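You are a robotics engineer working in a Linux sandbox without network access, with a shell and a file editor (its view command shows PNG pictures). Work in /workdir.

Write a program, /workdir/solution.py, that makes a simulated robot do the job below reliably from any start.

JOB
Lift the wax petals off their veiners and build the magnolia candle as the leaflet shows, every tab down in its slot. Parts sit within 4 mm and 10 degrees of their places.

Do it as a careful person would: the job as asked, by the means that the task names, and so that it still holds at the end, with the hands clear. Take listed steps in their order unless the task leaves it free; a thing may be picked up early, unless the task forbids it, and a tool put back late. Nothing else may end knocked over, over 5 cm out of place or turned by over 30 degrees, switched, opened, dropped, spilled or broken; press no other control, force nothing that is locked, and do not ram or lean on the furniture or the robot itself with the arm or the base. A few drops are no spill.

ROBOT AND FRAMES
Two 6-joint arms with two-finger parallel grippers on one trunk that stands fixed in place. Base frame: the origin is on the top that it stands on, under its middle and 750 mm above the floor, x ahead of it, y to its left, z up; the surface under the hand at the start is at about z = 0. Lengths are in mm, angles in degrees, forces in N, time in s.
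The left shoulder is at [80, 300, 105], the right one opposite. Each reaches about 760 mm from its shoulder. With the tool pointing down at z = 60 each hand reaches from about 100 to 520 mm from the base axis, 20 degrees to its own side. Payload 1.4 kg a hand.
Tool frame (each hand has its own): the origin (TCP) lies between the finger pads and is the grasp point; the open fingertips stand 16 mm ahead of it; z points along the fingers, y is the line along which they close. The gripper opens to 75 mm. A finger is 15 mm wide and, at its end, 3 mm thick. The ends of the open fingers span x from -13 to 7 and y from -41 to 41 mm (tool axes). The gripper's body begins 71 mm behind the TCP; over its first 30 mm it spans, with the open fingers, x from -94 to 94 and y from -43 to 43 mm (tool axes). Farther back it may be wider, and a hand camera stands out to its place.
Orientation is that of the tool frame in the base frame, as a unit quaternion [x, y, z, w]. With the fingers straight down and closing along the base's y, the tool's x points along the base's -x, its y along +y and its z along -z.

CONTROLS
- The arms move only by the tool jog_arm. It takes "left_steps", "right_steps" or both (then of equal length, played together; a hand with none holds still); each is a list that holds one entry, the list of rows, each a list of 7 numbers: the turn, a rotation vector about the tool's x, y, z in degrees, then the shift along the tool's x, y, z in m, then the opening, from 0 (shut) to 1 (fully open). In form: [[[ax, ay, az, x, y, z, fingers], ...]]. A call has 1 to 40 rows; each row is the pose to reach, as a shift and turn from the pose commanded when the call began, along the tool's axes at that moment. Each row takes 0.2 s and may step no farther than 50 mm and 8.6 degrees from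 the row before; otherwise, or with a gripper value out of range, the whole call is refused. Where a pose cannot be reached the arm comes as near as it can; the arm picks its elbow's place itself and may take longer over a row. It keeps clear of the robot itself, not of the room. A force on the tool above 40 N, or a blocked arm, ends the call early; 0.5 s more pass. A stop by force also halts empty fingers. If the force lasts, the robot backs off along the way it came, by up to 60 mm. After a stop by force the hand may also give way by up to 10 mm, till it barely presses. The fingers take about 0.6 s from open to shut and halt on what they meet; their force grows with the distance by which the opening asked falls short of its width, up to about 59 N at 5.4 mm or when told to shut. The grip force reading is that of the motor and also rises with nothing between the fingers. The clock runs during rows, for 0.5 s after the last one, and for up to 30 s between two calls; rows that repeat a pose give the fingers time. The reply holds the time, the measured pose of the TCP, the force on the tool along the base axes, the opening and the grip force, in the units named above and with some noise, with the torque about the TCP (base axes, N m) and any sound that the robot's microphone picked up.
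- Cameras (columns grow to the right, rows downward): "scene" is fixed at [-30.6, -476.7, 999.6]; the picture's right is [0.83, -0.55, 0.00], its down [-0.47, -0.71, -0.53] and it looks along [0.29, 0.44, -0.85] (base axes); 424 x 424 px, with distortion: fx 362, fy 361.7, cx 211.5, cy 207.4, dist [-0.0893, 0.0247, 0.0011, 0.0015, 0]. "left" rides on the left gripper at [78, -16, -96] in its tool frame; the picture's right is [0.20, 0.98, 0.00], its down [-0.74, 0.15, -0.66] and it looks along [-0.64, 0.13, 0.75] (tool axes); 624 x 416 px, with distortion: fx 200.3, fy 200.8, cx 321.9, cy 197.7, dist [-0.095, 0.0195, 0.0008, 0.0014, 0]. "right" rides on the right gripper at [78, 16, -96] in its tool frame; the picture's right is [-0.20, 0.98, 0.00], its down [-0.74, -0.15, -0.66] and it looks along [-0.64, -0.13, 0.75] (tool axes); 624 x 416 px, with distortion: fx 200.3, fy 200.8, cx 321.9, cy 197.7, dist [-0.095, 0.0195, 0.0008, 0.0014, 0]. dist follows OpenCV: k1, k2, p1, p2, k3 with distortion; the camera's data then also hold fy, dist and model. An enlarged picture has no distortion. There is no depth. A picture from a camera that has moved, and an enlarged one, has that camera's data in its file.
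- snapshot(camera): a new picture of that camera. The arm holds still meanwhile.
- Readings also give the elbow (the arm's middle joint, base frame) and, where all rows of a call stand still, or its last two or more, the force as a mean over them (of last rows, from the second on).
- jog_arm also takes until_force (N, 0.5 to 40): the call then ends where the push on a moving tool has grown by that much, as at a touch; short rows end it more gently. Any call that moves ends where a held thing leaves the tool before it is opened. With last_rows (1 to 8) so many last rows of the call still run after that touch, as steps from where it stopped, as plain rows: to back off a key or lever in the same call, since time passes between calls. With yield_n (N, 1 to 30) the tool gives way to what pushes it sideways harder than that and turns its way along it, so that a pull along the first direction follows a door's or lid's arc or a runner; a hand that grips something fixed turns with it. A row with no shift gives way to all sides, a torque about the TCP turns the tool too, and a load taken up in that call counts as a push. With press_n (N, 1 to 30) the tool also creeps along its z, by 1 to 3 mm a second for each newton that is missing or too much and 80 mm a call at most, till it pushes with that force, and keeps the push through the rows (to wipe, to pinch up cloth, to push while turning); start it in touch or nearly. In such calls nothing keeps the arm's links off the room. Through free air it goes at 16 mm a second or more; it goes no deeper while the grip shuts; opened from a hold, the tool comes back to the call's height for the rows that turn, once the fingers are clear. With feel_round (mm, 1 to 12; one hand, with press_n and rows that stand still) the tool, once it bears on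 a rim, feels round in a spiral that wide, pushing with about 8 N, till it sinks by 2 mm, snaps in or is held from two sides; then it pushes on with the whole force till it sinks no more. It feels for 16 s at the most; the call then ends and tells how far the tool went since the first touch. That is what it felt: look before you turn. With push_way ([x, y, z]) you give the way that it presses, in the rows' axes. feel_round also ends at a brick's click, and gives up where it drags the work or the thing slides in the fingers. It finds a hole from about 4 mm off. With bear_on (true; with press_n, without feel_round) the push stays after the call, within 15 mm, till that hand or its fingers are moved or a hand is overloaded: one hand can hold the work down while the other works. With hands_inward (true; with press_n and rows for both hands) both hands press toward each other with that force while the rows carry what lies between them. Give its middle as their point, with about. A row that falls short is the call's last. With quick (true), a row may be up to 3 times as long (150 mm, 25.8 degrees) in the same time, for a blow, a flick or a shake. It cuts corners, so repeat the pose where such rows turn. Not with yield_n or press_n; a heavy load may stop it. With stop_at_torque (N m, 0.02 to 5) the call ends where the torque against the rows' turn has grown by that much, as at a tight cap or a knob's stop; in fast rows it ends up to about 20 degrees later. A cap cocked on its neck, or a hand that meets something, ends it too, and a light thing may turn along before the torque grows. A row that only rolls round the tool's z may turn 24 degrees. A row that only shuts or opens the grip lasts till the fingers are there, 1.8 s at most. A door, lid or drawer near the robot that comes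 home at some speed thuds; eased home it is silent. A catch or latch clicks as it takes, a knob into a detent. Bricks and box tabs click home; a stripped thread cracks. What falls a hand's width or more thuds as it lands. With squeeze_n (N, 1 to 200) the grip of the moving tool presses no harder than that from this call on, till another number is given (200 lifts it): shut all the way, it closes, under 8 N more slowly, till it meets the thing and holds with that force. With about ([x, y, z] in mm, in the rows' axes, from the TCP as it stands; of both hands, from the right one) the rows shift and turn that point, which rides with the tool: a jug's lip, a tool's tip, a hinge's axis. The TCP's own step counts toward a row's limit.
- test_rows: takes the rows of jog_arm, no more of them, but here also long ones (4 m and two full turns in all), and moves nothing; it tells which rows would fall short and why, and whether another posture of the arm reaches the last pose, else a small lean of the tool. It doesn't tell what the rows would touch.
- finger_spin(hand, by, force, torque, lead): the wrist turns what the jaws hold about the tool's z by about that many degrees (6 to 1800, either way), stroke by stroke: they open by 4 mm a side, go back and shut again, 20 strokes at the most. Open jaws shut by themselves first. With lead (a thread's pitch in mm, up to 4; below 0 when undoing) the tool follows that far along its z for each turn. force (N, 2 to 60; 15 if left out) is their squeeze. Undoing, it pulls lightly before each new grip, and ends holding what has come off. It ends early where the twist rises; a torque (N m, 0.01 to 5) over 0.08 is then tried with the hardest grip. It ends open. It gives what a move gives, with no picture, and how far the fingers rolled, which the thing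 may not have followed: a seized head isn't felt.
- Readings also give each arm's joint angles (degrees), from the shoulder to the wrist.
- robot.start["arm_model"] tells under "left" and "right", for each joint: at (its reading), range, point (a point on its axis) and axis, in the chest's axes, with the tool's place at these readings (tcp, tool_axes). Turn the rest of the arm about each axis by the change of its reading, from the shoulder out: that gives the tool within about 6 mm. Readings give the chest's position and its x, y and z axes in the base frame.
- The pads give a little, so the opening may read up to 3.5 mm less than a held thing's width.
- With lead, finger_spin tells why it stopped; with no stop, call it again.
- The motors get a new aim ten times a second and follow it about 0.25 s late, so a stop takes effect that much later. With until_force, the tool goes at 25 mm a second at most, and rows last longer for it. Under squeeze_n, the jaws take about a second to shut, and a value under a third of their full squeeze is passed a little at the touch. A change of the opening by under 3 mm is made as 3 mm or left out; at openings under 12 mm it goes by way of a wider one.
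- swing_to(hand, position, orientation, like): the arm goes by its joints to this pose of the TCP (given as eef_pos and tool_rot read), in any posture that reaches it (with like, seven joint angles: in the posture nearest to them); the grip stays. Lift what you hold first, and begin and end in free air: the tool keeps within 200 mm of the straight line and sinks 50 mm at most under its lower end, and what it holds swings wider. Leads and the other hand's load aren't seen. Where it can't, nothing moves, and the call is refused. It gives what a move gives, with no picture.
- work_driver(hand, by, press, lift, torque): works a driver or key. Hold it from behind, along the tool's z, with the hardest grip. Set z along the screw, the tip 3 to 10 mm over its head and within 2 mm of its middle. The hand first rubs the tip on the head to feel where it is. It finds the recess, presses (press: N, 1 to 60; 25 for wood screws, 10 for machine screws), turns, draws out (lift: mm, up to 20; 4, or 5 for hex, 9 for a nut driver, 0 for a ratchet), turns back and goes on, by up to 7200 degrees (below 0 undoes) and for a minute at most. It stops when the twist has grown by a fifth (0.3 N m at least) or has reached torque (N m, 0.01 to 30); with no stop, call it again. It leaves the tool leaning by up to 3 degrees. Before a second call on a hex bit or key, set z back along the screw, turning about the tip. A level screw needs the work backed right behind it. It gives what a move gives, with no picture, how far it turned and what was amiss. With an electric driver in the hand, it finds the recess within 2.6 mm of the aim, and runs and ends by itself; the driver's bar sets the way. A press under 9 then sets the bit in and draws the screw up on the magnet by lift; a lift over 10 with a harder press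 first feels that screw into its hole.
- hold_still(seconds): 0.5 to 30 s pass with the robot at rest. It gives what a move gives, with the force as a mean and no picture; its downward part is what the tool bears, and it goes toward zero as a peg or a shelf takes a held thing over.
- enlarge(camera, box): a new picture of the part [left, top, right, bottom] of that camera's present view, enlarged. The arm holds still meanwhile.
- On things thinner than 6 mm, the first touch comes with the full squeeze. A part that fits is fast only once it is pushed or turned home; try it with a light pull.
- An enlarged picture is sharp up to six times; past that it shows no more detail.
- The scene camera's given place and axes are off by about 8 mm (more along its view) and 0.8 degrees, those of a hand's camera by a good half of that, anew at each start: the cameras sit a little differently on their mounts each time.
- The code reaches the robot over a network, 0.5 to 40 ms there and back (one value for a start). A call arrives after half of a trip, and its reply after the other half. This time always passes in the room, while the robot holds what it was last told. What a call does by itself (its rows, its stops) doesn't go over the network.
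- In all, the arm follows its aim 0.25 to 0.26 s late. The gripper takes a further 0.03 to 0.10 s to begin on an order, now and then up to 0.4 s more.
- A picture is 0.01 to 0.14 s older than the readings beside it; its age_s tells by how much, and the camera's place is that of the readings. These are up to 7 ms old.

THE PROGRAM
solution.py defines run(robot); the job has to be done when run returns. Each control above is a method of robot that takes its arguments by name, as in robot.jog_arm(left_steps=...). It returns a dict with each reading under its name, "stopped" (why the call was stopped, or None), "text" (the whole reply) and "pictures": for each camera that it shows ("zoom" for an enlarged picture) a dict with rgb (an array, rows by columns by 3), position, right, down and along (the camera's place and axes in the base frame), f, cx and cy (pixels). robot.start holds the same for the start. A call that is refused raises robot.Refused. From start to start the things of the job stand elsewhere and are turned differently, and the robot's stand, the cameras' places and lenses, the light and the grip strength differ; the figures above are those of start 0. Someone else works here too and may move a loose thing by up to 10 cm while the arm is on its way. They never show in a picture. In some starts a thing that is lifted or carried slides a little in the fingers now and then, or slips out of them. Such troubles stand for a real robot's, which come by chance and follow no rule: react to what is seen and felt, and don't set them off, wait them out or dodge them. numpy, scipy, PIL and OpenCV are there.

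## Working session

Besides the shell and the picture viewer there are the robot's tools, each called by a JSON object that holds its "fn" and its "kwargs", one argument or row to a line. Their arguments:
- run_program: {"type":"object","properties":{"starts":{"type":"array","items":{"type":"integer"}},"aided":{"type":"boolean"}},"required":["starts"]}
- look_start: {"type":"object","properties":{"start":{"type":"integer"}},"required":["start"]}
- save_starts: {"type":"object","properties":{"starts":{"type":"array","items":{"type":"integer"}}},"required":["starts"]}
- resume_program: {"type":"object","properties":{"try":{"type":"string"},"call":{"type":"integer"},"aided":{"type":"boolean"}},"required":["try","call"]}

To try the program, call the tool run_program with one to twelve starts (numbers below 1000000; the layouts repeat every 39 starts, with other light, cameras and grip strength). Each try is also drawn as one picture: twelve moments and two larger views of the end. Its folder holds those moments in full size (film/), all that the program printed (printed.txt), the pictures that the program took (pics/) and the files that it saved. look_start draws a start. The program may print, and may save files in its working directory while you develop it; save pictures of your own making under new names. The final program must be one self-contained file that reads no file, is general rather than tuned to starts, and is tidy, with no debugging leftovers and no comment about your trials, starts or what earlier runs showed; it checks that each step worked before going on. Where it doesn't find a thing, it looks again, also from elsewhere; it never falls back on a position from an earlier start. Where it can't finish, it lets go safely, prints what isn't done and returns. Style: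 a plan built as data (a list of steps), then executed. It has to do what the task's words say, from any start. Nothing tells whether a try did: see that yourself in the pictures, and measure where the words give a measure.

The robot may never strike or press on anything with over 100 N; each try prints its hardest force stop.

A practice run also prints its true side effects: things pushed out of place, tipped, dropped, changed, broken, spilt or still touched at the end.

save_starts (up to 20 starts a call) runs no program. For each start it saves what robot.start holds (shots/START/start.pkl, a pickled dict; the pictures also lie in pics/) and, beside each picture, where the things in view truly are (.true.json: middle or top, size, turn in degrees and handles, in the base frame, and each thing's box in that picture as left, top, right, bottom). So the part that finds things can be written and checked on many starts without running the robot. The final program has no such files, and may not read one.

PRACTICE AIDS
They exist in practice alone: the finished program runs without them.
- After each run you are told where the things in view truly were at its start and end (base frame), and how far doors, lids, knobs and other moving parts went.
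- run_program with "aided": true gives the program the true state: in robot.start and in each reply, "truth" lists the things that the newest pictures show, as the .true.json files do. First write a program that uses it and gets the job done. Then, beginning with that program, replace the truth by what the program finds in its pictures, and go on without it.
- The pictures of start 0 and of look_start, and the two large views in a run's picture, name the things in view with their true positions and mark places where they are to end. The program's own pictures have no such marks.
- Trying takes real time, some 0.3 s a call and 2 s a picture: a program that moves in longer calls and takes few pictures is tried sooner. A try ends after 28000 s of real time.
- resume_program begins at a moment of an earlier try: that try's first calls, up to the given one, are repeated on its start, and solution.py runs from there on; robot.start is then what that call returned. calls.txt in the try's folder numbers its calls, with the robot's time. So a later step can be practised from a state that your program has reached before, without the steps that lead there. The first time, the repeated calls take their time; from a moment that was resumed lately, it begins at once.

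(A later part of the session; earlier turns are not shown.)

```bash
cd /workdir && cat parts/c_room* parts/d_shapes*
```

```text
# ---------------------------------------------------------------- room

# A finger's cross-sections in the tool frame: z, x of its back and front, y of its inner and outer face.
FINGER = np.array([[15.2, -4.75, 5.7, 0.15, 2.8], [13.7, -6.06, 6.75, 0.09, 3.0], [4, -14.9, 6.7, 0.07, 4.8],
                   [-3, -20.9, 6.7, 0.24, 6.06], [-10, -27.3, 6.5, 0.73, 7.35], [-20, -36.3, 6.7, 1.33, 10.8],
                   [-32, -47.2, 6.7, 2.06, 15.95], [-42, -71, 6.7, 2, 21], [-50, -92, 6.7, 2, 25],
                   [-68, -94, 6.7, 2, 27]])
CELL, CORNER, CELLS = 4.0, np.array([-160.0, -900.0]), (240, 450)
CELL_CENTRES = np.float32(CORNER + CELL * (grid(*map(np.arange, CELLS)) + 0.5)).reshape(*CELLS, 2)
LEVELS = (1.0, 9, 17, 24, 47, 60, 75, 100)      # what reaches over 24 may have a thin tip as high as a veiner's
TALL = 1000.0
ROBOT_BODY = (((60, 300), 62, 165), ((60, -300), 62, 165), ((0, 0), 50, 130), ((-60, 0), 55, TALL))


def finger_points(opening):
    points = []
    for z, back, front, _, thickness in FINGER[:7]:
        across = np.linspace(back, front, int((front - back) / 10) + 2)
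        outer = opening / 2 + thickness
        points += [grid(across, [-outer, outer], [z]), grid(across[[0, -1]], [-opening / 2, opening / 2], [z])]
    return np.concatenate(points)


def palm_points(side, opening):
    outer = opening / 2 + 26
    return np.concatenate([
        grid([-45, -20, 6], [-outer, outer], [-42]),
        grid([-59], [5 - outer, 22 - outer, outer - 22, outer - 5], [-37]),
        grid([-75], [-outer, 22 - outer, outer - 22, outer], [-43]),
        grid([-94], np.linspace(-outer, outer, 8), [-50, -72]),
        grid([-50, 10], np.linspace(-1, 1, 5) * max(outer, 43), [-70]),
        grid([-75, -15], [-25, 25], [-110, -150]),
        grid([84], [-16 * side - 12, -16 * side + 12], [-92]),
        grid([68, 101], [-16 * side - 12, -16 * side + 12], [-108]),
        grid([20, 45], [-10 * side], [-115])])


def arm_points(side, q):
    """Points round the elbow, the wrist and the wrist's motor."""
    elbow, wrist, _ = chain(side, q)
    R = rot("z", q[..., 0]) @ rot("y", q[..., 1:4].sum(-1) - 180)
    ring = grid([-35, 35], [-35, 35], [0])
    return np.concatenate([elbow[..., None, :] + ring, wrist[..., None, :] + ring,
                           apply(pose(R, wrist), grid([100], [-28, 28], [-35, 70]))], -2)


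def cells(points):
    index = ((points[..., :2] - CORNER) * (1 / CELL)).astype(int)
    return np.clip(index[..., 0], 0, CELLS[0] - 1), np.clip(index[..., 1], 0, CELLS[1] - 1)


def disc(point, radius):
    x, y = CELL_CENTRES[:, :1, 0] - point[0], CELL_CENTRES[:1, :, 1] - point[1]
    return x ** 2 + y ** 2 < radius ** 2


def widened(heights, mm):
    size = 2 * round(mm / CELL) + 1
    return cv2.dilate(heights, cv2.getStructuringElement(cv2.MORPH_ELLIPSE, (size, size)))


class Room:
    """Heights of what stands on the table: a place is free from where bare table shows through it."""

    def __init__(self):
        x, y = np.moveaxis(CELL_CENTRES, -1, 0)
        # Only the air between and above the hands' home places is taken as free unseen.
        self.unseen = np.where((abs(y) < 430) & (x < 560), np.maximum(95, 1.5 * (x - 440)), TALL).astype(np.float32)
        self.seen = np.full(CELLS, TALL, np.float32)

    def carve(self, picture, bare):
        for level in LEVELS:
            index = np.nonzero(self.seen > level)
            points = np.c_[CELL_CENTRES[index], np.full(len(index[0]), level)]
            free = picture.lookup(bare, points) > 0
            self.seen[index[0][free], index[1][free]] = level if level > LEVELS[0] else 0

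    def heights(self):
        heights = np.minimum(self.seen, self.unseen)
        for foot, radius, height in ROBOT_BODY:
            heights[disc(foot, radius)] = height
        return heights


class Obstacles:
    """A height map made ready for checking one arm's postures against it."""

    def __init__(self, arm, heights):
        self.arm, self.heights = arm, heights
        self.tight, self.medium, self.wide = (widened(heights, mm) for mm in (4, 8, 20))
        self.walls = np.where(disc((60, 300 * arm.side), 100), 0, self.medium)

    @staticmethod
    def above(heights, points):
        return (points[..., 2] - heights[cells(points)]).min(-1)

    def hand_room(self, q, opening, finger_map, palm_map):
        arm = self.arm
        T = arm.tool(q)
        palm = np.minimum(self.above(palm_map, apply(T, palm_points(arm.side, opening))),
                          self.above(self.walls, arm_points(arm.side, q + arm.offsets)) - 35)
        return self.above(finger_map, apply(T, finger_points(opening))), palm

    def in_transit(self, q, opening, load=None, narrow=False):
        """Air under the lowest point of the hand and its load, with a wide berth as a rule."""
        heights = self.tight if narrow else self.wide
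        air = np.minimum(*self.hand_room(q, opening, heights, heights))
        if load is None:
            return air
        return np.minimum(air, self.above(heights, apply(self.arm.tool(q), load)))

    def lifted(self, q, height, load=None):
        """Postures that take the hand straight up from q, leaning outward about its lowest point where they must."""
        arm, path = self.arm, []
        T, leans = arm.tool(q), np.arange(0, 50, 1.5)
        points = apply(T, [[0, 0, FINGER[0, 0]]] if load is None else load)
        pivot = points[points[:, 2].argmin()]
        swung = pose(rot("z", q[0]) @ rot("y", -leans) @ rot("z", -q[0]), pivot) @ pose(at=-pivot) @ T
        for rise in np.linspace(0, height, int(height / 20) + 2)[1:] if height > 0 else []:
            options = arm.solve(raised(swung, rise))
            fits = margin(options) > min(2.0, margin(q))
            if not fits.any():
                break
            path.append(options[fits.argmax()])
        return path

    def route(self, goal, opening, load=None):
        """Waypoints from the present posture to goal: up, across and down, as low as is safe; None if there are none."""
        arm = self.arm
        points = np.concatenate([finger_points(opening), palm_points(arm.side, opening)]
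                                + ([] if load is None else [load]))
        lowest = [apply(arm.tool(q), points)[:, 2].min() for q in (arm.q, goal)]
        for narrow, folded, level in itertools.product((False, True), (False, True), (48, 70, 95, 120, 150, 190)):
            up, down = (self.lifted(q, level - low, load) for q, low in zip((arm.q, goal), lowest))
            across = [([arm.q] + up)[-1], ([goal] + down)[-1]]
            if folded:
                across[1:1] = [np.r_[q[0], -8, 75, 80, 0, q[5]] for q in across]
            path = np.concatenate([np.linspace(a, b, int(arm.steps(a, b, 12, 4)) + 2)
                                   for a, b in zip(across, across[1:])])
            air = self.in_transit(path, opening, load, narrow)
            leaving = narrow * min(8, (air > 12).argmax())
            if air[leaving:].min() > 12:
                return up + across[1:-1] + down[::-1] + [goal]
        return None

    def viewpoints(self, target, distances, opening, load=None):
        """Safe postures that show the target clear of the hand, and the camera's place in each."""
        arm = self.arm
        yaw, lean, side = grid(np.arange(-180, 180, 20), np.arange(-10, 60, 12), np.arange(-48, 49, 12)).T
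        bearing = np.degrees(np.arctan2(target[1] - 300 * arm.side, target[0] - 60))
        R = rot("z", bearing) @ rot("y", -lean) @ rot("x", side) @ DOWN @ rot("z", yaw)
        sights = unit(np.array([[0, -0.3, 1], [-0.4, -0.4, 1], [0.4, -0.4, 1], [0, -0.6, 1]]))
        spots = apply(arm.mount, np.concatenate([d * sights for d in distances]))
        q = arm.solve(pose(R[:, None], target - spots @ R.transpose(0, 2, 1)).reshape(-1, 4, 4))
        q = q[(margin(q) > 4) & (abs(q[:, 0]) < 110)]
        q = q[self.in_transit(q, opening, load) > 20]
        return q, (arm.tool(q) @ arm.mount)[:, :3, 3]


# ---------------------------------------------------------------- shapes

class Mesh:
    """Closed tubes, each given as a stack of rings. Its tint is the colour mix in which it stands out."""

    def __init__(self, tubes, tint=(0, 0, 0), roughness=0.12):
        self.tint, self.roughness, faces, first = np.array(tint, float), roughness, [], 0
        self.vertices = np.concatenate([rings.reshape(-1, 3) for rings in tubes])
        for rings in tubes:
            index = first + np.arange(rings[..., 0].size).reshape(rings.shape[:2])
            turned, j = np.roll(index, -1, 1), np.arange(rings.shape[1] // 2 - 1)
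            walls = np.stack([index[:-1], turned[:-1], turned[1:], index[1:]], -1).reshape(-1, 4)
            cap = np.c_[j, j + 1, -2 - j, -1 - j]
            quads = np.r_[walls, index[0][cap][:, ::-1], index[-1][cap]]
            triangles = np.r_[quads[:, :3], quads[:, [0, 2, 3]]]
            outward = np.linalg.det(self.vertices[triangles]).sum() > 0
            faces.append(triangles if outward else triangles[:, ::-1])
            first += index.size
        self.faces = np.concatenate(faces)
        a, b, c = self.vertices[self.faces.T]
        self.normals = np.cross(b - a, c - a)
        self.levels = (self.normals * a).sum(1)
        self.edges = np.stack([self.faces, np.roll(self.faces, -1, 1)], -1).reshape(-1, 2)
        pairs = np.lexsort(np.sort(self.edges, 1).T).reshape(-1, 2)
        self.neighbours = np.zeros(len(self.edges), int)
        self.neighbours[pairs] = pairs[:, ::-1] // 3

    def facing(self, eye):
        return self.normals @ eye > self.levels

    def outline(self, eye):
        """Points of the outline seen from eye, its directions there, and the tint of each."""
        front = self.facing(eye)
        start, end = self.vertices[self.edges[np.repeat(front, 3) & ~front[self.neighbours]].T]
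        seen_length = np.cumsum(norm(np.cross(end - start, unit(start - eye))))
        share = np.interp(np.arange(0.7, seen_length[-1], OUTLINE_STEP), np.r_[0, seen_length],
                          np.arange(len(start) + 1))
        k = share.astype(int)
        way = (end - start)[k]
        return start[k] + (share - k)[:, None] * way, unit(way), np.tile(self.tint, (len(k), 1))


def round_rings(profile, sides=24):
    circle = rot("z", np.arange(sides) * 360 / sides)[:, :, 0]
    return np.array([radius * circle + height * UP for radius, height in profile])


def box_rings(sections):
    """Rings from sections given as x from, x to, y from, y to, z."""
    return np.array([[[a, c, z], [b, c, z], [b, d, z], [a, d, z]] for a, b, c, d, z in sections], float)


OUTLINE_STEP = 1.5
BLADE_KNOTS = np.array([0, .07, .15, .25, .35, .45, .55, .65, .75, .83, .9, .95, .985, 1])
BLADE_RINGS = np.r_[0, .035, .07, .11, np.arange(.15, .86, .05), .88, .91, .935, .955, .972, .985, .995]


def blade_rings(length, leans, root, half_widths, cups, across=9):
    """A blade that rises from its root along z and leans toward x, its rims cupped inward."""
    along = np.linspace(0, 1, 201)
    lean = np.radians(CubicSpline(np.linspace(0, 1, len(leans)), leans)(along))
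    heading = np.c_[np.sin(lean), 0 * lean, np.cos(lean)]
    spine = [root[0], 0, root[1]] + (np.cumsum(heading, 0) - (heading + heading[0]) / 2) * length / 200
    pick = np.round(BLADE_RINGS * 200).astype(int)
    inward = np.cross(heading[pick], [0, 1, 0])[:, None]
    width, cup = (CubicSpline(-np.sqrt(1 - BLADE_KNOTS), np.r_[values, 0])(-np.sqrt(1 - BLADE_RINGS))[:, None, None]
                  for values in (half_widths, cups))
    v = np.linspace(-1, 1, across)[:, None]
    middle = spine[pick, None] + inward * cup * v ** 2 + width * v * [0, 1, 0]
    return np.concatenate([middle + 1.45 * inward, (middle - 1.45 * inward)[:, ::-1]], 1)


def tab_rings(length, half_thickness, half_width):
    x, y = half_thickness, half_width
    return box_rings([(-x, x, 1 - y, y - 1, -length), (-x, x, -y, y, 2 - length),
                      (-x, x, -y, y, -length / 2), (-x, x, -y, y, 0)])


@dataclass(eq=False, repr=False)
class Kind:
    """A sort of part. Its origin is at the top of its tab, and z points up when it is seated."""
    name: str
    body: np.ndarray
    tab: np.ndarray
    tint: tuple
    rest_tilts: tuple           # how it tilts about y on the table, as a rule and when it is overturned
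    other_attitudes: list       # (tilt, roll) in which it may be found where something props it
    seated_lean: float          # how far it leans outward in its slot
    roughness: float = 0.12     # how far its real outline strays from this model

    def __post_init__(self):
        self.mesh = Mesh([self.body, self.tab], self.tint, self.roughness)
        self.crown = Mesh([self.body], self.tint, self.roughness)
        self.whole = [(self.mesh, np.eye(4))]
        self.middle = (self.body.max((0, 1)) + self.body.min((0, 1))) / 2
        self.inner = (self.body[:, ::3] + self.body.mean(1, keepdims=True)).reshape(-1, 3) / 2
        self.foot = self.tab[0].mean(0)
        rings = np.concatenate([np.linspace(a, b, int(norm(b - a).max() / 4) + 1, endpoint=False)
                                for a, b in zip(self.body, self.body[1:])] + [self.body[-1:]])
        self.skin = np.r_[rings, (rings + np.roll(rings, 1, 1)) / 2].reshape(-1, 3)
        R = rot("y", self.rest_tilts[0])
        self.usual_height = R[2] @ self.middle - (self.mesh.vertices @ R[2]).min()


WHITE = Kind(
    "white petal",
    blade_rings(length=69.4, leans=(40.97, 62.56, 65.09, 46.09), root=(-0.94, -1.12),
                half_widths=(3.54, 10.41, 15.43, 20.67, 24.61, 27.12, 28.15, 27.79, 25.74, 22.57, 18.13, 13.27, 7.29),
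                cups=(-0.27, 1.14, 2.52, 3.6, 5.55, 7.68, 8.02, 7.04, 6.63, 5.44, 3.4, 1.56, 0.3)),
    tab_rings(13.54, 1.82, 5.0), tint=(1, -0.8, 0), rest_tilts=(39.4, -152), seated_lean=4.2,
    other_attitudes=[(2, 0), (20, 0), (55, 0), (30, -30), (30, 30), (-130, 0), (-170, 0), (-150, -30), (-150, 30)])
PINK = Kind(
    "pink petal",
    blade_rings(length=59.77, leans=(10.99, 39.61, 43.67, 25.72), root=(-1.25, -2.76),
                half_widths=(5.21, 5.46, 7.63, 11.45, 15.31, 18.38, 20.01, 19.94, 18.47, 16.17, 12.94, 9.46, 5.11),
                cups=(-1.01, -0.18, -0.04, 0, 0.96, 3.15, 4.24, 3.58, 3.66, 3.28, 1.99, 0.79, 0.15)),
    tab_rings(12.6, 1.76, 5.0), tint=(0.7, -1, 0.4), rest_tilts=(59.8, -131), seated_lean=4.2,
    other_attitudes=[(2, 0), (40, 0), (75, 0), (50, -30), (50, 30), (-110, 0), (-150, 0), (-130, -30), (-130, 30)])
HEART = Kind(
    "heart", round_rings([(9.47, 0), (10.94, 5.87), (10.94, 25.05), (6.47, 31.1)]),
    round_rings([(4.9, -12.9), (5.9, -11.9), (5.9, 0)]), tint=(0.8, 0, -0.8), rest_tilts=(0, 90), seated_lean=0,
    other_attitudes=[(30, 0), (60, 0), (115, 0)], roughness=0.3)

OUTER_SLOTS = [pose(rot("z", a), rot("z", a) @ [32, 0, 28]) for a in range(36, 360, 72)]
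INNER_SLOTS = [pose(rot("z", a), rot("z", a) @ [18, 0, 36]) for a in range(0, 360, 72)]
CENTRE_HOLE = pose(at=(0, 0, 36))
SLOT_HALF_SIZE, CHAMFER = np.array([2.22, 5.32, 0]), 1.22


class FlowerBase(Mesh):
    """The base, known by the mouths of its slots and the rims of its lower tier and its dish."""

    def __init__(self):
        super().__init__([round_rings([(62, 0), (62, 12), (40, 13), (39, 27), (24, 27), (23, 35)])])
        mouth = [(n, u) for n in ([1, 0, 0], [-1, 0, 0]) for u in (-.7, -.35, 0, .35, .7)]
        mouth += [(n, u) for n in ([0, 1, 0], [0, -1, 0]) for u in (-.4, .4)]
        normals = np.array([n for n, _ in mouth], float)
        points = SLOT_HALF_SIZE * (normals + np.cross(UP, normals) * [[u] for _, u in mouth]) - CHAMFER * UP
        slots = np.array(OUTER_SLOTS + INNER_SLOTS)
        self.mouths = apply(slots, points).reshape(-1, 3)
        self.mouth_normals = (normals @ slots[:, :3, :3].transpose(0, 2, 1)).reshape(-1, 3)

    def outline(self, eye):
        sight, out = unit(eye - self.mouths), rot("z", np.arange(0, 360, 4))[:, :, 0]
        clear = ((UP - self.mouth_normals) * sight).sum(1) > 0.42
        edges = [(self.mouths, self.mouth_normals, clear, (0, -0.6, 0))]
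        for radius, height, fillet, tint in ((40.12, 28, 1.3, (0, 1, -1)), (62, 14, 2.2, (-1, 1.5, -1))):
            centres = out * (radius - fillet) + (height - fillet) * UP
            sight = unit(eye - centres)
            lean = (sight * out).sum(1, keepdims=True)
            sign = 1 if radius < 50 else -1
            edges.append((centres + fillet * unit(out * sight[:, 2:] - lean * UP), out, lean[:, 0] < -0.05,
                          sign * np.array(tint)))
        edges.append((out * 40.12 + 14 * UP, out, out @ eye - 40.12 > 0.1 * norm(eye), (0, 1, -1)))
        return (np.concatenate([points[seen] for points, _, seen, _ in edges]),
                np.concatenate([np.cross(UP, normals[seen]) for _, normals, seen, _ in edges]),
                np.concatenate([np.tile(tint, (seen.sum(), 1)) for _, _, seen, tint in edges]))


BASE = FlowerBase()


def finger_mesh(width, sections=FINGER):
    rings = np.array([[[a, c, z], [b - 0.7, c, z], [b, c + 0.7, z], [b, d - 0.7, z], [b - 0.7, d, z], [a, d, z]]
                      for z, a, b, c, d in sections]) + [0, width / 2, 0]
    return Mesh([rings, rings * [1, -1, 1]], (0, -1, 0))
```

```bash
cd /workdir && cat parts/g_planning*
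```

```text
# ---------------------------------------------------------------- grasps and moves

FINGER_TIP = FINGER[0, 0]
SLOT_DEPTH = 11.7
SLOTS = {WHITE: OUTER_SLOTS, HEART: [CENTRE_HOLE], PINK: INNER_SLOTS}     # in the order of building
SPINS = {WHITE: np.eye(4)[None], PINK: np.eye(4)[None], HEART: pose(rot("z", np.arange(0, 360, 20)))}
PROPS = {WHITE: (0, 42, 50, 58), PINK: (0, 34, 42, 50, 58), HEART: (0,)}     # raised this far, it still falls back
TIP_AIR = 0.8       # left between the fingertips and the table
LINE_OF_SIGHT = np.linspace([18, 0, -10], [74, 0, -90], 7)      # from near the fingertips to the hand's camera
PUSH_OPENING, PUSH_COST = 14.0, 3.0


def seat_of(kind, slot):
    """The pose, on the base, of a part whose tab is down in that slot."""
    return SLOTS[kind][slot] @ pose(at=-kind.foot - SLOT_DEPTH * UP)


def standing(kind, slot):
    """The same once it is let go and leans on the slot's outer wall."""
    lean = kind.seated_lean
    return SLOTS[kind][slot] @ pose(rot("y", lean), [-0.09 * lean, 0, -SLOT_DEPTH]) @ pose(at=-kind.foot)


@dataclass(eq=False)
class Grasp:
    pose: np.ndarray    # the tool in the part's frame
    width: float        # of the part between the pads
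    opening: float      # on the way in
    give: float         # how much higher it may be taken to spare the table
    cost: float
    for_slots: bool = True


def tool_at(point, R, depth):
    return pose(R, point - R @ [0.5, 0, FINGER_TIP - depth])


def rim_grasps(kind, along, depth, leans, **sizes):
    """Across the blade by its two rims, with the camera over the tab or over the tip, where it sees one of its faces."""
    rim = kind.body[:, 8:10].mean(1)
    point = np.array([np.interp(along, BLADE_RINGS, rim[:, 0]), 0, np.interp(along, BLADE_RINGS, rim[:, 2])])
    face, grasps = unit(np.cross(rim[-1] - rim[0], [0, 1, 0])), []
    for lean, spin in itertools.product(leans, (0, 180)):
        T = tool_at(point, rot("y", -lean) @ DOWN @ rot("z", spin), depth)
        sight = abs(angle_between(apply(T, [78, 0, -96]) - kind.middle, face) - 90)
        if sight > 15:
            grasps.append(Grasp(T, cost=abs(lean) / 200 + max(24 - sight, 0) / 14, **sizes))
    return grasps


def tab_grasps(kind, height):
    """By the tab, to draw a petal whose rims are hemmed in out into the open."""
    R = rot("y", kind.rest_tilts[0])
    point = height * UP
    depth = R[2] @ point - (kind.mesh.vertices @ R[2]).min() - TIP_AIR
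    grasps = []
    for (lean, spin), roll in itertools.product([(0, 180), (-15, 180), (-30, 180), (-28, 0)], range(-40, 41, 20)):
        level = rot("y", lean) @ DOWN @ rot("z", spin)
        corner = [6.7 if spin else -5.0, 0, FINGER_TIP]
        at = [depth * np.tan(np.radians(-lean - (0 if spin else 40))).clip(max=0), 0, -depth] - level @ corner
        at[2] += max(0, -depth - apply(pose(level, at), [-corner[0], 0, FINGER_TIP])[2])
        grasps.append(Grasp(pose(R.T @ rot("x", roll), point) @ pose(level, at), 10, 19, 5, 1.5 + abs(roll) / 80, False))
    return grasps


def overturned_grasps(kind):
    """By the tab that sticks up from an overturned petal: by its edges to shift it, by its faces to turn it over."""
    R = rot("y", -kind.rest_tilts[1])
    edges = [Grasp(tool_at(-3.5 * UP, R @ rot("y", lean) @ DOWN @ rot("z", spin), 0), 10, 22, 4, 0.3, False)
             for lean in (0, 20) for spin in (0, 180)]
    return edges + [Grasp(tool_at(-3.5 * UP, rot("z", spin), 0), 3.6, 14, 2, 0.3, False) for spin in (-90, 90)]


GRASPS = {
    WHITE: rim_grasps(WHITE, 0.61, 7, range(-8, 50, 8), width=54.5, opening=66, give=3.5)
    + tab_grasps(WHITE, -2.5) + overturned_grasps(WHITE),
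    PINK: rim_grasps(PINK, 0.75, 4, range(-38, 66, 6), width=38, opening=48, give=1.5)
    + tab_grasps(PINK, 0) + overturned_grasps(PINK),
    HEART: [Grasp(tool_at(17 * UP, rot("y", lean) @ DOWN, 9 - abs(lean) / 15), 21, 38, 4, abs(lean) / 40)
            for lean in range(-60, 61, 15)]}


def hand_distance(points, width):
    """Least distance from the hand to points in the tool frame; below zero if one is inside it."""
    x, y, z = np.moveaxis(points, -1, 0)
    back, front, inner, outer = (np.interp(-z, -FINGER[:, 0], column) for column in FINGER[:, 1:].T)
    y = abs(y) - width / 2
    finger = np.stack([np.maximum(0.76 * (back - x), x - front), np.maximum(inner - y, y - outer), z - FINGER_TIP], -1)
    palm = np.stack([abs(x) - 100, y - 30, z + 66], -1)
    return np.minimum(*(norm(np.maximum(d, 0)) + np.minimum(d.max(-1), 0) for d in (finger, palm))).min(-1)


def slot_clearances(kind, grip, width):
    """The hand's distance at a slot from the earlier layers, then from a part in each next slot round."""
    layers = list(SLOTS)[:list(SLOTS).index(kind)]
    below = [apply(standing(k, s), k.skin) for k in layers for s in range(len(SLOTS[k]))]
    groups = [np.concatenate([BASE.vertices] + below)]
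    groups += [apply(standing(kind, s), kind.skin) for s in range(1, len(SLOTS[kind]))]
    view = inv(seat_of(kind, 0) @ grip)
    return np.array([hand_distance(apply(view, points), width) for points in groups])


@functools.cache
def clearances_of(kind):
    return np.array([slot_clearances(kind, grasp.pose, grasp.width + 5) - 99 * (not grasp.for_slots)
                     for grasp in GRASPS[kind]])


def crowding(clearances, slot, taken):
    """Cost of working at a slot while those in the set taken are filled."""
    count = clearances.shape[-1]
    least = clearances[..., [0] + [(s - slot) % count for s in taken if s != slot]].min(-1)
    return np.where(least > 0.5, np.exp(-(least.clip(0.5) - 2) / 1.5), np.inf)


def surface(kind, T):
    return apply(T, np.r_[kind.skin, kind.tab.reshape(-1, 3), kind.tab.mean(1)])


def stamp(heights, kind, T):
    points = surface(kind, T)
    np.maximum.at(heights, cells(points), np.maximum(points[:, 2], 1))
    return heights


def room_under(kind, T):
    """How high anything under a part can reach: nothing is there if it lies flat on the table."""
    points, heights = surface(kind, T), np.full(CELLS, TALL, np.float32)
    flat = points[:, 2].min() < 6 and min(angle_between(T[2, :3], R[2]) for R in rot("y", kind.rest_tilts)) < 5
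    np.minimum.at(heights, cells(points), 0 if flat or kind is HEART else np.maximum(points[:, 2] - 4, 0))
    return -widened(-heights, 4)


def above_table(T, grasp, floor=0.0):
    """How far the tool must be raised for its open fingertips to clear the table."""
    return np.maximum(floor + TIP_AIR - apply(T, finger_points(grasp.opening)[:16])[..., 2].min(-1), 0)


def posture_cost(obstacles, tools, opening, rise, on_table):
    """Cost of holding the tool at each pose and rise mm over it; infinite where it can't be done."""
    arm = obstacles.arm
    q = arm.solve(tools)
    free = np.minimum(margin(q), margin(arm.solve(raised(tools, rise))))
    cost, can = np.full(free.shape, np.inf), free > 1.5
    reach = norm(tools[can][:, :2, 3] - [60, 300 * arm.side])
    total = np.exp(-(free[can] - 2) / 4) + np.maximum(reach - 430, 0) / 200
    fingers, palm = obstacles.hand_room(q[can], opening, obstacles.heights, obstacles.medium)
    total += 0.4 * np.maximum(8 - palm, 0) + np.select([palm < -4, palm < 3], [np.inf, 3])
    if on_table:
        points, sight = apply(tools[can], finger_points(opening)), apply(tools[can], LINE_OF_SIGHT)
        near = [obstacles.above(heights, points) for heights in (obstacles.tight, obstacles.medium)]
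        total += sum(weight * np.clip(-air, 0, 15) for weight, air in zip((0.6, 0.12, 0.03), [fingers] + near))
        total += np.where(fingers < -9, np.inf, 1.5 * (obstacles.above(obstacles.heights, sight) < 0))
    cost[can] = total
    return cost


def table_cost(obstacles, kind, poses, grasp):
    """Cost of a grasp on a part at each pose, and the turn about its own axis that gives it."""
    tools = poses[:, None] @ SPINS[kind] @ grasp.pose
    lift = above_table(tools, grasp, np.minimum(apply(poses, kind.mesh.vertices)[..., 2].min(-1), 3)[:, None])
    cost = posture_cost(obstacles, raised(tools, lift), grasp.opening, 25, True)
    cost += np.where(lift > grasp.give, np.inf, 0.5 * (lift / grasp.give) ** 2)
    return cost.min(1), cost.argmin(1)


def pushes(obstacles, kind, T):
    """Ways to push a part across the table: their costs, the tool's poses at the start, the strokes, and the part's ends."""
    points = apply(T, np.r_[kind.skin[::5], kind.tab.mean(1)])
    middle = np.r_[apply(T, kind.middle)[:2], max(points[:, 2].min(), 0)]
    bearing, length, gap, yaw, lean = grid(range(0, 360, 30), (30, 60), (13, 22), range(0, 360, 45), range(5)).T
    ways = rot("z", bearing)[:, :, 0]
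    along, across = (axis @ (middle - points).T for axis in (ways, np.cross(UP, ways)))
    behind = np.where(abs(across) < 11, along, 0).max(1) + gap
    R = rot("z", 90 * lean) @ rot("y", 22 * (lean > 0)) @ DOWN @ rot("z", yaw)
    starts = pose(R, middle - ways * behind[:, None] + 5 * UP - R @ [0, 0, FINGER_TIP])
    strokes, shifts = ways * (length + gap - 6)[:, None], ways * length[:, None]
    own = Obstacles(obstacles.arm, stamp(obstacles.heights.copy(), kind, T))
    cost = posture_cost(own, starts, PUSH_OPENING, 25, True) + (lean > 0) * 0.2 + gap / 100
    for share in (0.5, 1):
        cost += posture_cost(obstacles, pose(at=share * strokes) @ starts, PUSH_OPENING, 25, True) / 2
        cost += 6 * (obstacles.tight[cells(points + share * shifts[:, None])] > 1).mean(1)
    return cost, starts, strokes, pose(at=shifts) @ T


def release_cost(obstacles, kind, rests, grasp):
    """Cost of leaving a held part on each resting place, and the pose in which to let it go."""
    poses = np.array([resting(kind, rests[:, :3, :3] @ rot("y", prop), apply(rests, kind.middle)) for prop in PROPS[kind]])
    costs, spins = map(np.array, zip(*(table_cost(obstacles, kind, T, grasp) for T in poses)))
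    costs += np.array(PROPS[kind])[:, None] / 25
    best = costs.argmin(0), np.arange(len(rests))
    return costs[best], poses[best] @ SPINS[kind][spins[best]]


def slot_cost(obstacles, kind, base, grasp):
    """Cost of a grasp at each slot, apart from crowding, and the turn that gives it."""
    seats = base @ np.array([seat_of(kind, s) for s in range(len(SLOTS[kind]))])
    cost = posture_cost(obstacles, seats[:, None] @ SPINS[kind] @ grasp.pose, grasp.width + 5, 32, False)
    return cost.min(1), cost.argmin(1)


class Planner:
    """Finds the cheapest chain of moves that fills a kind's slots. A part that can't go straight to a slot
    is set down on the table, or stood in another slot, and taken anew. A move costs 1 and more for its risks."""

    def __init__(self, kind, base, rests, table_maps, flower_maps):
        self.kind, self.base, self.rests = kind, base, rests
        self.table_maps, self.flower_maps = table_maps, flower_maps
        self.grasps, self.slots = GRASPS[kind], range(len(SLOTS[kind]))
        self.at_rest = np.array([[table_cost(m, kind, rests, g)[0] for g in self.grasps] for m in table_maps.values()])
        self.to_rest = np.array([[release_cost(m, kind, rests, g)[0] for g in self.grasps] for m in table_maps.values()])
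        self.at_slot = np.array([[slot_cost(m, kind, base, g)[0] for g in self.grasps] for m in flower_maps.values()])
        self.taking = 1 + np.array([grasp.cost for grasp in self.grasps])
        self.sets = [frozenset(c) for n in range(len(self.slots), -1, -1) for c in itertools.combinations(self.slots, n)]
        self.work = {taken: np.stack([self.at_slot[..., s] + crowding(clearances_of(kind), s, taken)
                                      for s in self.slots], -1) for taken in self.sets}
        self.to_finish = {taken: 0.0 if len(taken) == len(self.slots) else 200.0 for taken in self.sets}
        for taken in self.sets[1:] * 4:
            self.to_finish[taken] = min(self.to_finish[taken], self.adding(taken), self.restanding(taken)[0])

    def delivery(self, work, taken):
        """Cost of seating the held part in each slot and finishing from there."""
        return work + [np.inf if s in taken else self.to_finish[taken | {s}] for s in self.slots]

    def adding(self, taken):
        return (self.at_rest.min(-1) + self.taking + self.delivery(self.work[taken], taken).min(-1)).min()

    def restanding(self, taken):
        """(cost, slot, costs by arm and grasp) of the best move of a seated part to another slot."""
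        options = [(np.inf, None, None)]
        for slot in taken:
            work = self.work[taken - {slot}]
            onward = np.delete(self.delivery(work, taken - {slot}), slot, -1).min(-1, initial=np.inf)
            costs = work[..., slot] + self.taking + onward + 1
            options.append((costs.min(), slot, costs))
        return min(options, key=lambda option: option[0])

    def values(self, taken):
        """Cost to finish with a part in each arm and grasp, and with a part on each resting place."""
        in_hand = self.delivery(self.work[taken], taken).min(-1)
        for _ in range(4):
            resting_value = (self.at_rest + (self.taking + in_hand)[..., None]).min((0, 1))
            in_hand = np.minimum(in_hand, (self.to_rest + resting_value).min(-1))
        return in_hand, resting_value

    def destinations(self, arm, grasp, taken, missed):
        """(slot or None, pose) where a part held with this grasp could go, the best first."""
        kind = self.kind
        to_slots, spins = slot_cost(self.flower_maps[arm], kind, self.base, grasp)
        clearances = slot_clearances(kind, grasp.pose, grasp.width + 5) - 99 * (not grasp.for_slots)
        to_slots = self.delivery(to_slots + [crowding(clearances, s, taken) for s in self.slots], taken)
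        to_rests, releases = release_cost(self.table_maps[arm], kind, self.rests, grasp)
        poses = np.r_[[self.base @ seat_of(kind, s) @ SPINS[kind][spins[s]] for s in self.slots], releases]
        costs = np.r_[to_slots, to_rests + np.minimum(self.values(taken)[1], 400)]
        costs += sum(norm(apply(poses, kind.middle) - place) < 12 for place in missed) ** 2
        return [(int(k) if k in self.slots else None, poses[k]) for k in np.argsort(costs)[:25] if costs[k] < np.inf]
```

```bash
cd /workdir && cat parts/h_workshop*
```

```text
# ---------------------------------------------------------------- knowing the workplace

FOLDED = np.array([0, -25, 100, 84, 0, 0.0])
GOOD_FIT = {WHITE: 0.58, PINK: 0.58, HEART: 0.45}
FINGER_SIGHTINGS = {1: 30, 3: 55, 5: FULL_OPENING}     # the opening to show after so many sightings of the base
BASE_TIERS = ((64, 14), (42, 28), (26, 36))


@dataclass(eq=False)
class Part:
    kind: Kind
    estimate: Estimate          # in the robot's frame while loose, in the flower base's once in a slot
    slot: int = None
    inspected: bool = False

    @property
    def middle(self):
        return apply(self.estimate.pose, self.kind.middle)


class Workplace:
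    """What is known of the table, and the ways to learn more. One arm works while the other is folded away."""

    def __init__(self, robot):
        self.arms = [Arm(robot, name) for name in SIDES]
        self.arm, self.room, self.base = self.arms[0], Room(), None
        self.parts, self.sightings, self.overviews, self.blanks = [], [], [], []
        self.searches = self.inspections = 0
        self.parking = {arm: FOLDED for arm in self.arms}

    def loose(self, kind=None):
        return [part for part in self.parts if part.slot is None and kind in (None, part.kind)]

    def seated(self, kind=None):
        return [part for part in self.parts if part.slot is not None and kind in (None, part.kind)]

    def missing(self, kind):
        return len(SLOTS[kind]) - sum(part.kind is kind for part in self.parts)

    def placed(self, part):
        return part.estimate.pose if part.slot is None else self.base @ part.estimate.pose

    def bodies(self, but=None):
        return [(part.kind.mesh, self.placed(part)) for part in self.parts if part is not but]

    def obstacles(self, arm, without=(), finished=False):
        """The map for one arm, leaving out some parts, or with the flower as it will be once it is finished."""
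        heights = self.room.heights()
        for kind in SLOTS if finished else ():
            for slot in range(len(SLOTS[kind])):
                stamp(heights, kind, self.base @ standing(kind, slot))
        for radius, height in BASE_TIERS if self.base is not None else ():
            tier = disc(self.base[:3, 3], radius)
            heights[tier] = np.maximum(heights[tier], height)
        for part in self.parts:
            if part not in without:
                stamp(heights, part.kind, self.placed(part))
        other, = (a for a in self.arms if a is not arm)
        elbow, wrist, tool = chain(other.side, self.parking[other])
        for point, radius in ((elbow, 75), (wrist, 75), (tool[:3, 3], 70)):
            heights[disc(point, radius)] = TALL
        return Obstacles(arm, heights)

    def travel(self, q, load=None):
        arm = self.arm
        route = self.obstacles(arm).route(q, max(arm.opening, arm.width), load) if margin(q) > 0 else None
        if route is None:
            raise Setback(f"there is no free way for the {arm.name} arm")
        arm.follow(route)

    def reachable(self, arm, tool, opening, load=None):
        q = arm.solve(tool)
        return margin(q) > 0 and self.obstacles(arm).route(q, opening, load) is not None

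    def park(self):
        """Folds the working arm, as far to its own side as there is room."""
        arm, obstacles = self.arm, self.obstacles(self.arm)
        postures = FOLDED + np.outer([0, 20, 40], [arm.side, 0, 0, 0, 0, 0])
        free = np.minimum.accumulate(obstacles.in_transit(postures, FULL_OPENING)) > 30
        self.parking[arm] = postures[max(free.sum() - 1, 0)]
        if abs(arm.q - self.parking[arm]).max() > 3:
            self.travel(self.parking[arm])

    def use(self, arm):
        if arm is not self.arm:
            self.park()
            self.arm = arm
            arm.synchronise()       # a stop of the other arm changes this one's commanded pose too

    def fold_arms(self):
        for arm in self.arms:
            arm.synchronise()
            wide_view(arm)
            arm.follow(self.obstacles(arm).lifted(arm.q, 70) + [FOLDED])

    def view(self, target, distances, aside=(0, 0), arms=None):
        """Brings a hand's camera over the target, or that far aside of it, as nearly as can be."""
        options = []
        for arm in arms or self.arms:
            q, eyes = self.obstacles(arm).viewpoints(target, distances, FULL_OPENING)
            cost = angle_between(eyes - target, np.r_[aside, distances[0]]) / 4 + abs(q - arm.q).max(1) / 100
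            cost += 1.5 * (arm is not self.arm) + np.maximum(abs(q[:, 0]) - 60, 0) / 20
            options += [(cost[k], arm, q[k]) for k in np.argsort(cost)[:3]]
        for _, arm, q in sorted(options, key=lambda option: option[0]):
            try:
                self.use(arm)
                arm.opening = FULL_OPENING
                return self.travel(q)
            except Setback:
                continue
        raise Setback("no camera can be brought over that place")

    def sight_base(self, expected):
        """Looks for the base from here, first where it is expected; says whether it was seen."""
        arm = self.arm
        for spots in (lambda: expected, lambda: lime_spots(wide_view(arm))[:3]):
            for spot in spots():
                picture = close_view(arm, spot, 80)
                fit = find_base(picture, spot)
                if fit.score > 0.58 and angle_between(fit.pose[:3, 2], UP) < 14 and abs(fit.pose[2, 3]) < 50:
                    self.sightings.append(Sighting(picture, fit, True))
                    self.base = calibrate(self.arms, self.sightings, fit.pose if self.base is None else self.base)
                    return True
        return False

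    def locate_base(self):
        for x, y in itertools.product((320, 230, 400), (80, -80, 240, -240)):
            self.view(np.array([x, y, 0.0]), (330, 400), arms=[self.arms[y < 0]])
            if self.sight_base([]):
                return self.arms.sort(key=lambda arm: -arm.side * self.base[1, 3])
        raise Setback("the flower base is nowhere to be seen")

    def calibrate_arm(self, which):
        """Shows the base to one arm's camera from postures as unlike as can be, and the fingers too."""
        arm, middle = self.arms[which], apply(self.base, BASE_MIDDLE)
        self.use(arm)
        q, eyes = self.obstacles(arm).viewpoints(middle, (170, 230, 300, 400), FULL_OPENING)
        usable = (angle_between(eyes - middle, UP) < 50) & (abs(q[:, 0]) < 88)
        q, appeal = q[usable], -norm(eyes - middle)[usable] / 6
        novelty, seen = -norm(q[:, 3:] - [60, 0, 0]), 0
        for attempt in range(14):
            posture = q[(novelty + appeal).argmax()]
            unlike = norm((q - posture) * [2, 1.5, 1.5, 1.5, 1, 0.4])
            novelty = np.minimum(novelty, unlike) if attempt else unlike
            try:
                self.travel(posture)
            except Setback:
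                continue
            if self.sight_base([apply(self.base, BASE_MIDDLE)]):
                seen += 1
                if seen in FINGER_SIGHTINGS:
                    self.sight_fingers(FINGER_SIGHTINGS[seen])
            if seen == 8:
                break
        if seen < 4:
            raise Setback(f"the {arm.name} arm has seen too little of the flower base")
        self.room = Room()
        for picture in self.overviews:
            self.room.carve(picture, bare_table(picture))

    def sight_fingers(self, opening):
        arm = self.arm
        arm.set_fingers(opening)
        picture = close_view(arm, apply(arm.tool(), [0, 0, -5]), 50)
        fit = find_fingers(picture)
        if fit.score > 0.5:
            self.sightings.append(Sighting(picture, fit, False))
            self.base = calibrate(self.arms, self.sightings, self.base)
        self.overviews.append(wide_view(arm))
        arm.opening = FULL_OPENING

    def survey(self, which):
        """Maps one arm's half of the table, working outward from the base."""
        arm, (x, y) = self.arms[which], self.base[:2, 3]
        self.room.seen[disc((x, y), 72)] = 0
        for row, across in enumerate(a for a in np.arange(-400, 401, 160) * arm.side if (y + a) * arm.side > -50):
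            for along in (-140, 120)[::(-1) ** row]:
                self.scan(np.array([x + along, y + across, 0]), arms=[arm])

    def search(self, kind):
        """Looks the table over again, from other places each time, until no part of this kind is missing."""
        self.blanks, self.searches = [], self.searches + 1
        aside = rot("z", 137 * self.searches)[:2, 0] * 70
        targets = list(self.base[:3, 3] + grid([-150, 0, 130], np.arange(-480, 481, 160), [0]))
        while targets and self.missing(kind):
            here = self.arm.tool()[:3, 3]
            self.scan(targets.pop(int(norm(np.array(targets) - here).argmin())), aside)

    def scan(self, target, aside=(0, 0), arms=None):
        """Maps what shows round a target, and looks closely at each patch of colour that isn't accounted for."""
        try:
            self.view(target, (280, 340), aside, arms)
        except Setback:
            return
        picture = wide_view(self.arm)
        self.room.carve(picture, bare_table(picture))
        eye, spots = picture.camera[:3, 3], colour_spots(picture)
        for kind, place in sorted(spots, key=lambda spot: list(SLOTS).index(spot[0])):
            kinds = [k for k in {kind, WHITE if kind is PINK else kind} if self.missing(k)]
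            alike = [(kind.mesh, self.placed(part)) for part in self.parts if part.kind is kind]
            known = picture.lookup(cover_of(picture, alike), place) < 1000
            tried = sum(norm(blank - place) < 25 for blank in self.blanks)
            on_table = (self.room.seen[disc(place, 60)] == 0).mean() > 0.15
            if kinds and on_table and not known and tried < 2 and angle_between(eye - place, UP) < 42:
                if not self.identify(kinds, place):
                    self.blanks.append(place)

    def fits_near(self, kind, place, pictures, others):
        """The best fit of a part on the table there and, close to the flower, of one that has fallen on it."""
        floors = (0, 18, 36) if norm(place[:2] - self.base[:2, 3]) < 100 else (0,)
        return [find_part(kind, place, pictures, others, floor) for floor in floors]

    def identify(self, kinds, place):
        picture = close_view(self.arm, place, 60)
        self.room.carve(picture, bare_table(picture))
        fits = [Part(kind, fit) for kind in kinds for fit in self.fits_near(kind, place, [picture], self.bodies())]
        part = max(fits, key=lambda part: part.estimate.score)
        apart = all(norm(apply(self.placed(p), p.kind.middle) - part.middle) > 16 for p in self.parts)
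        if part.estimate.score > GOOD_FIT[part.kind] and part.middle[2] < 75 and apart:
            self.parts.append(part)
            self.room.seen = np.minimum(self.room.seen, room_under(part.kind, part.estimate.pose))
            return True
        return False

    def measure(self, part, degrees, mm, least):
        """Fits a loose part anew from here, allowing for that much error. Where it was, it may be partly hidden."""
        kind, prior = part.kind, part.estimate.loosened(degrees, mm, part.kind.middle)
        picture = close_view(self.arm, apply(prior.pose, kind.mesh.vertices), 14)
        fit = track(picture, kind.whole, prior, cover_of(picture, self.bodies(part)), search_steps(mm))
        as_expected = norm(apply(fit.pose, kind.middle) - part.middle) < 2 + mm
        if fit.score < (least if as_expected else GOOD_FIT[kind] - 0.1):
            raise Setback(f"the {kind.name} isn't where it was")
        part.estimate = fit

    def inspect(self, part, twice):
        """Looks down on a loose part, for its pose and the room round it; forgets it if it isn't there."""
        kind, place, others, pictures = part.kind, part.middle, self.bodies(part), []
        for aside in ((0, 0), rot("z", 137 * self.inspections)[:2, 0] * 110):
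            self.view(place, (170, 220, 290), aside)
            pictures.insert(0, close_view(self.arm, place, 75))
            self.room.carve(pictures[0], bare_table(pictures[0]))
            covers = [cover_of(picture, others) for picture in pictures]
            fits = [refit(kind, part.estimate.loosened(3, 3, kind.middle), pictures, covers, search_steps(3)),
                    *self.fits_near(kind, place, pictures, others)]
            part.estimate = max(fits, key=lambda fit: fit.score)
            if part.estimate.score < 0.3 or part.estimate.score > GOOD_FIT[kind] + 0.1 and not twice:
                break
        self.inspections += 1
        if part.estimate.score < GOOD_FIT[kind] - 0.08:
            self.parts.remove(part)
            return self.scan(place)
        self.room.seen = np.minimum(self.room.seen, room_under(kind, part.estimate.pose))
        part.inspected = True


def search_steps(mm):
    """Reaches for tracking something that may be about that far from where it is expected."""
    return (6, 5, 4, 2.5, 1.5, 0.8, 0.6, 0.6) if mm > 2 else (3, 2.5, 1.5, 0.8, 0.6, 0.6)
```

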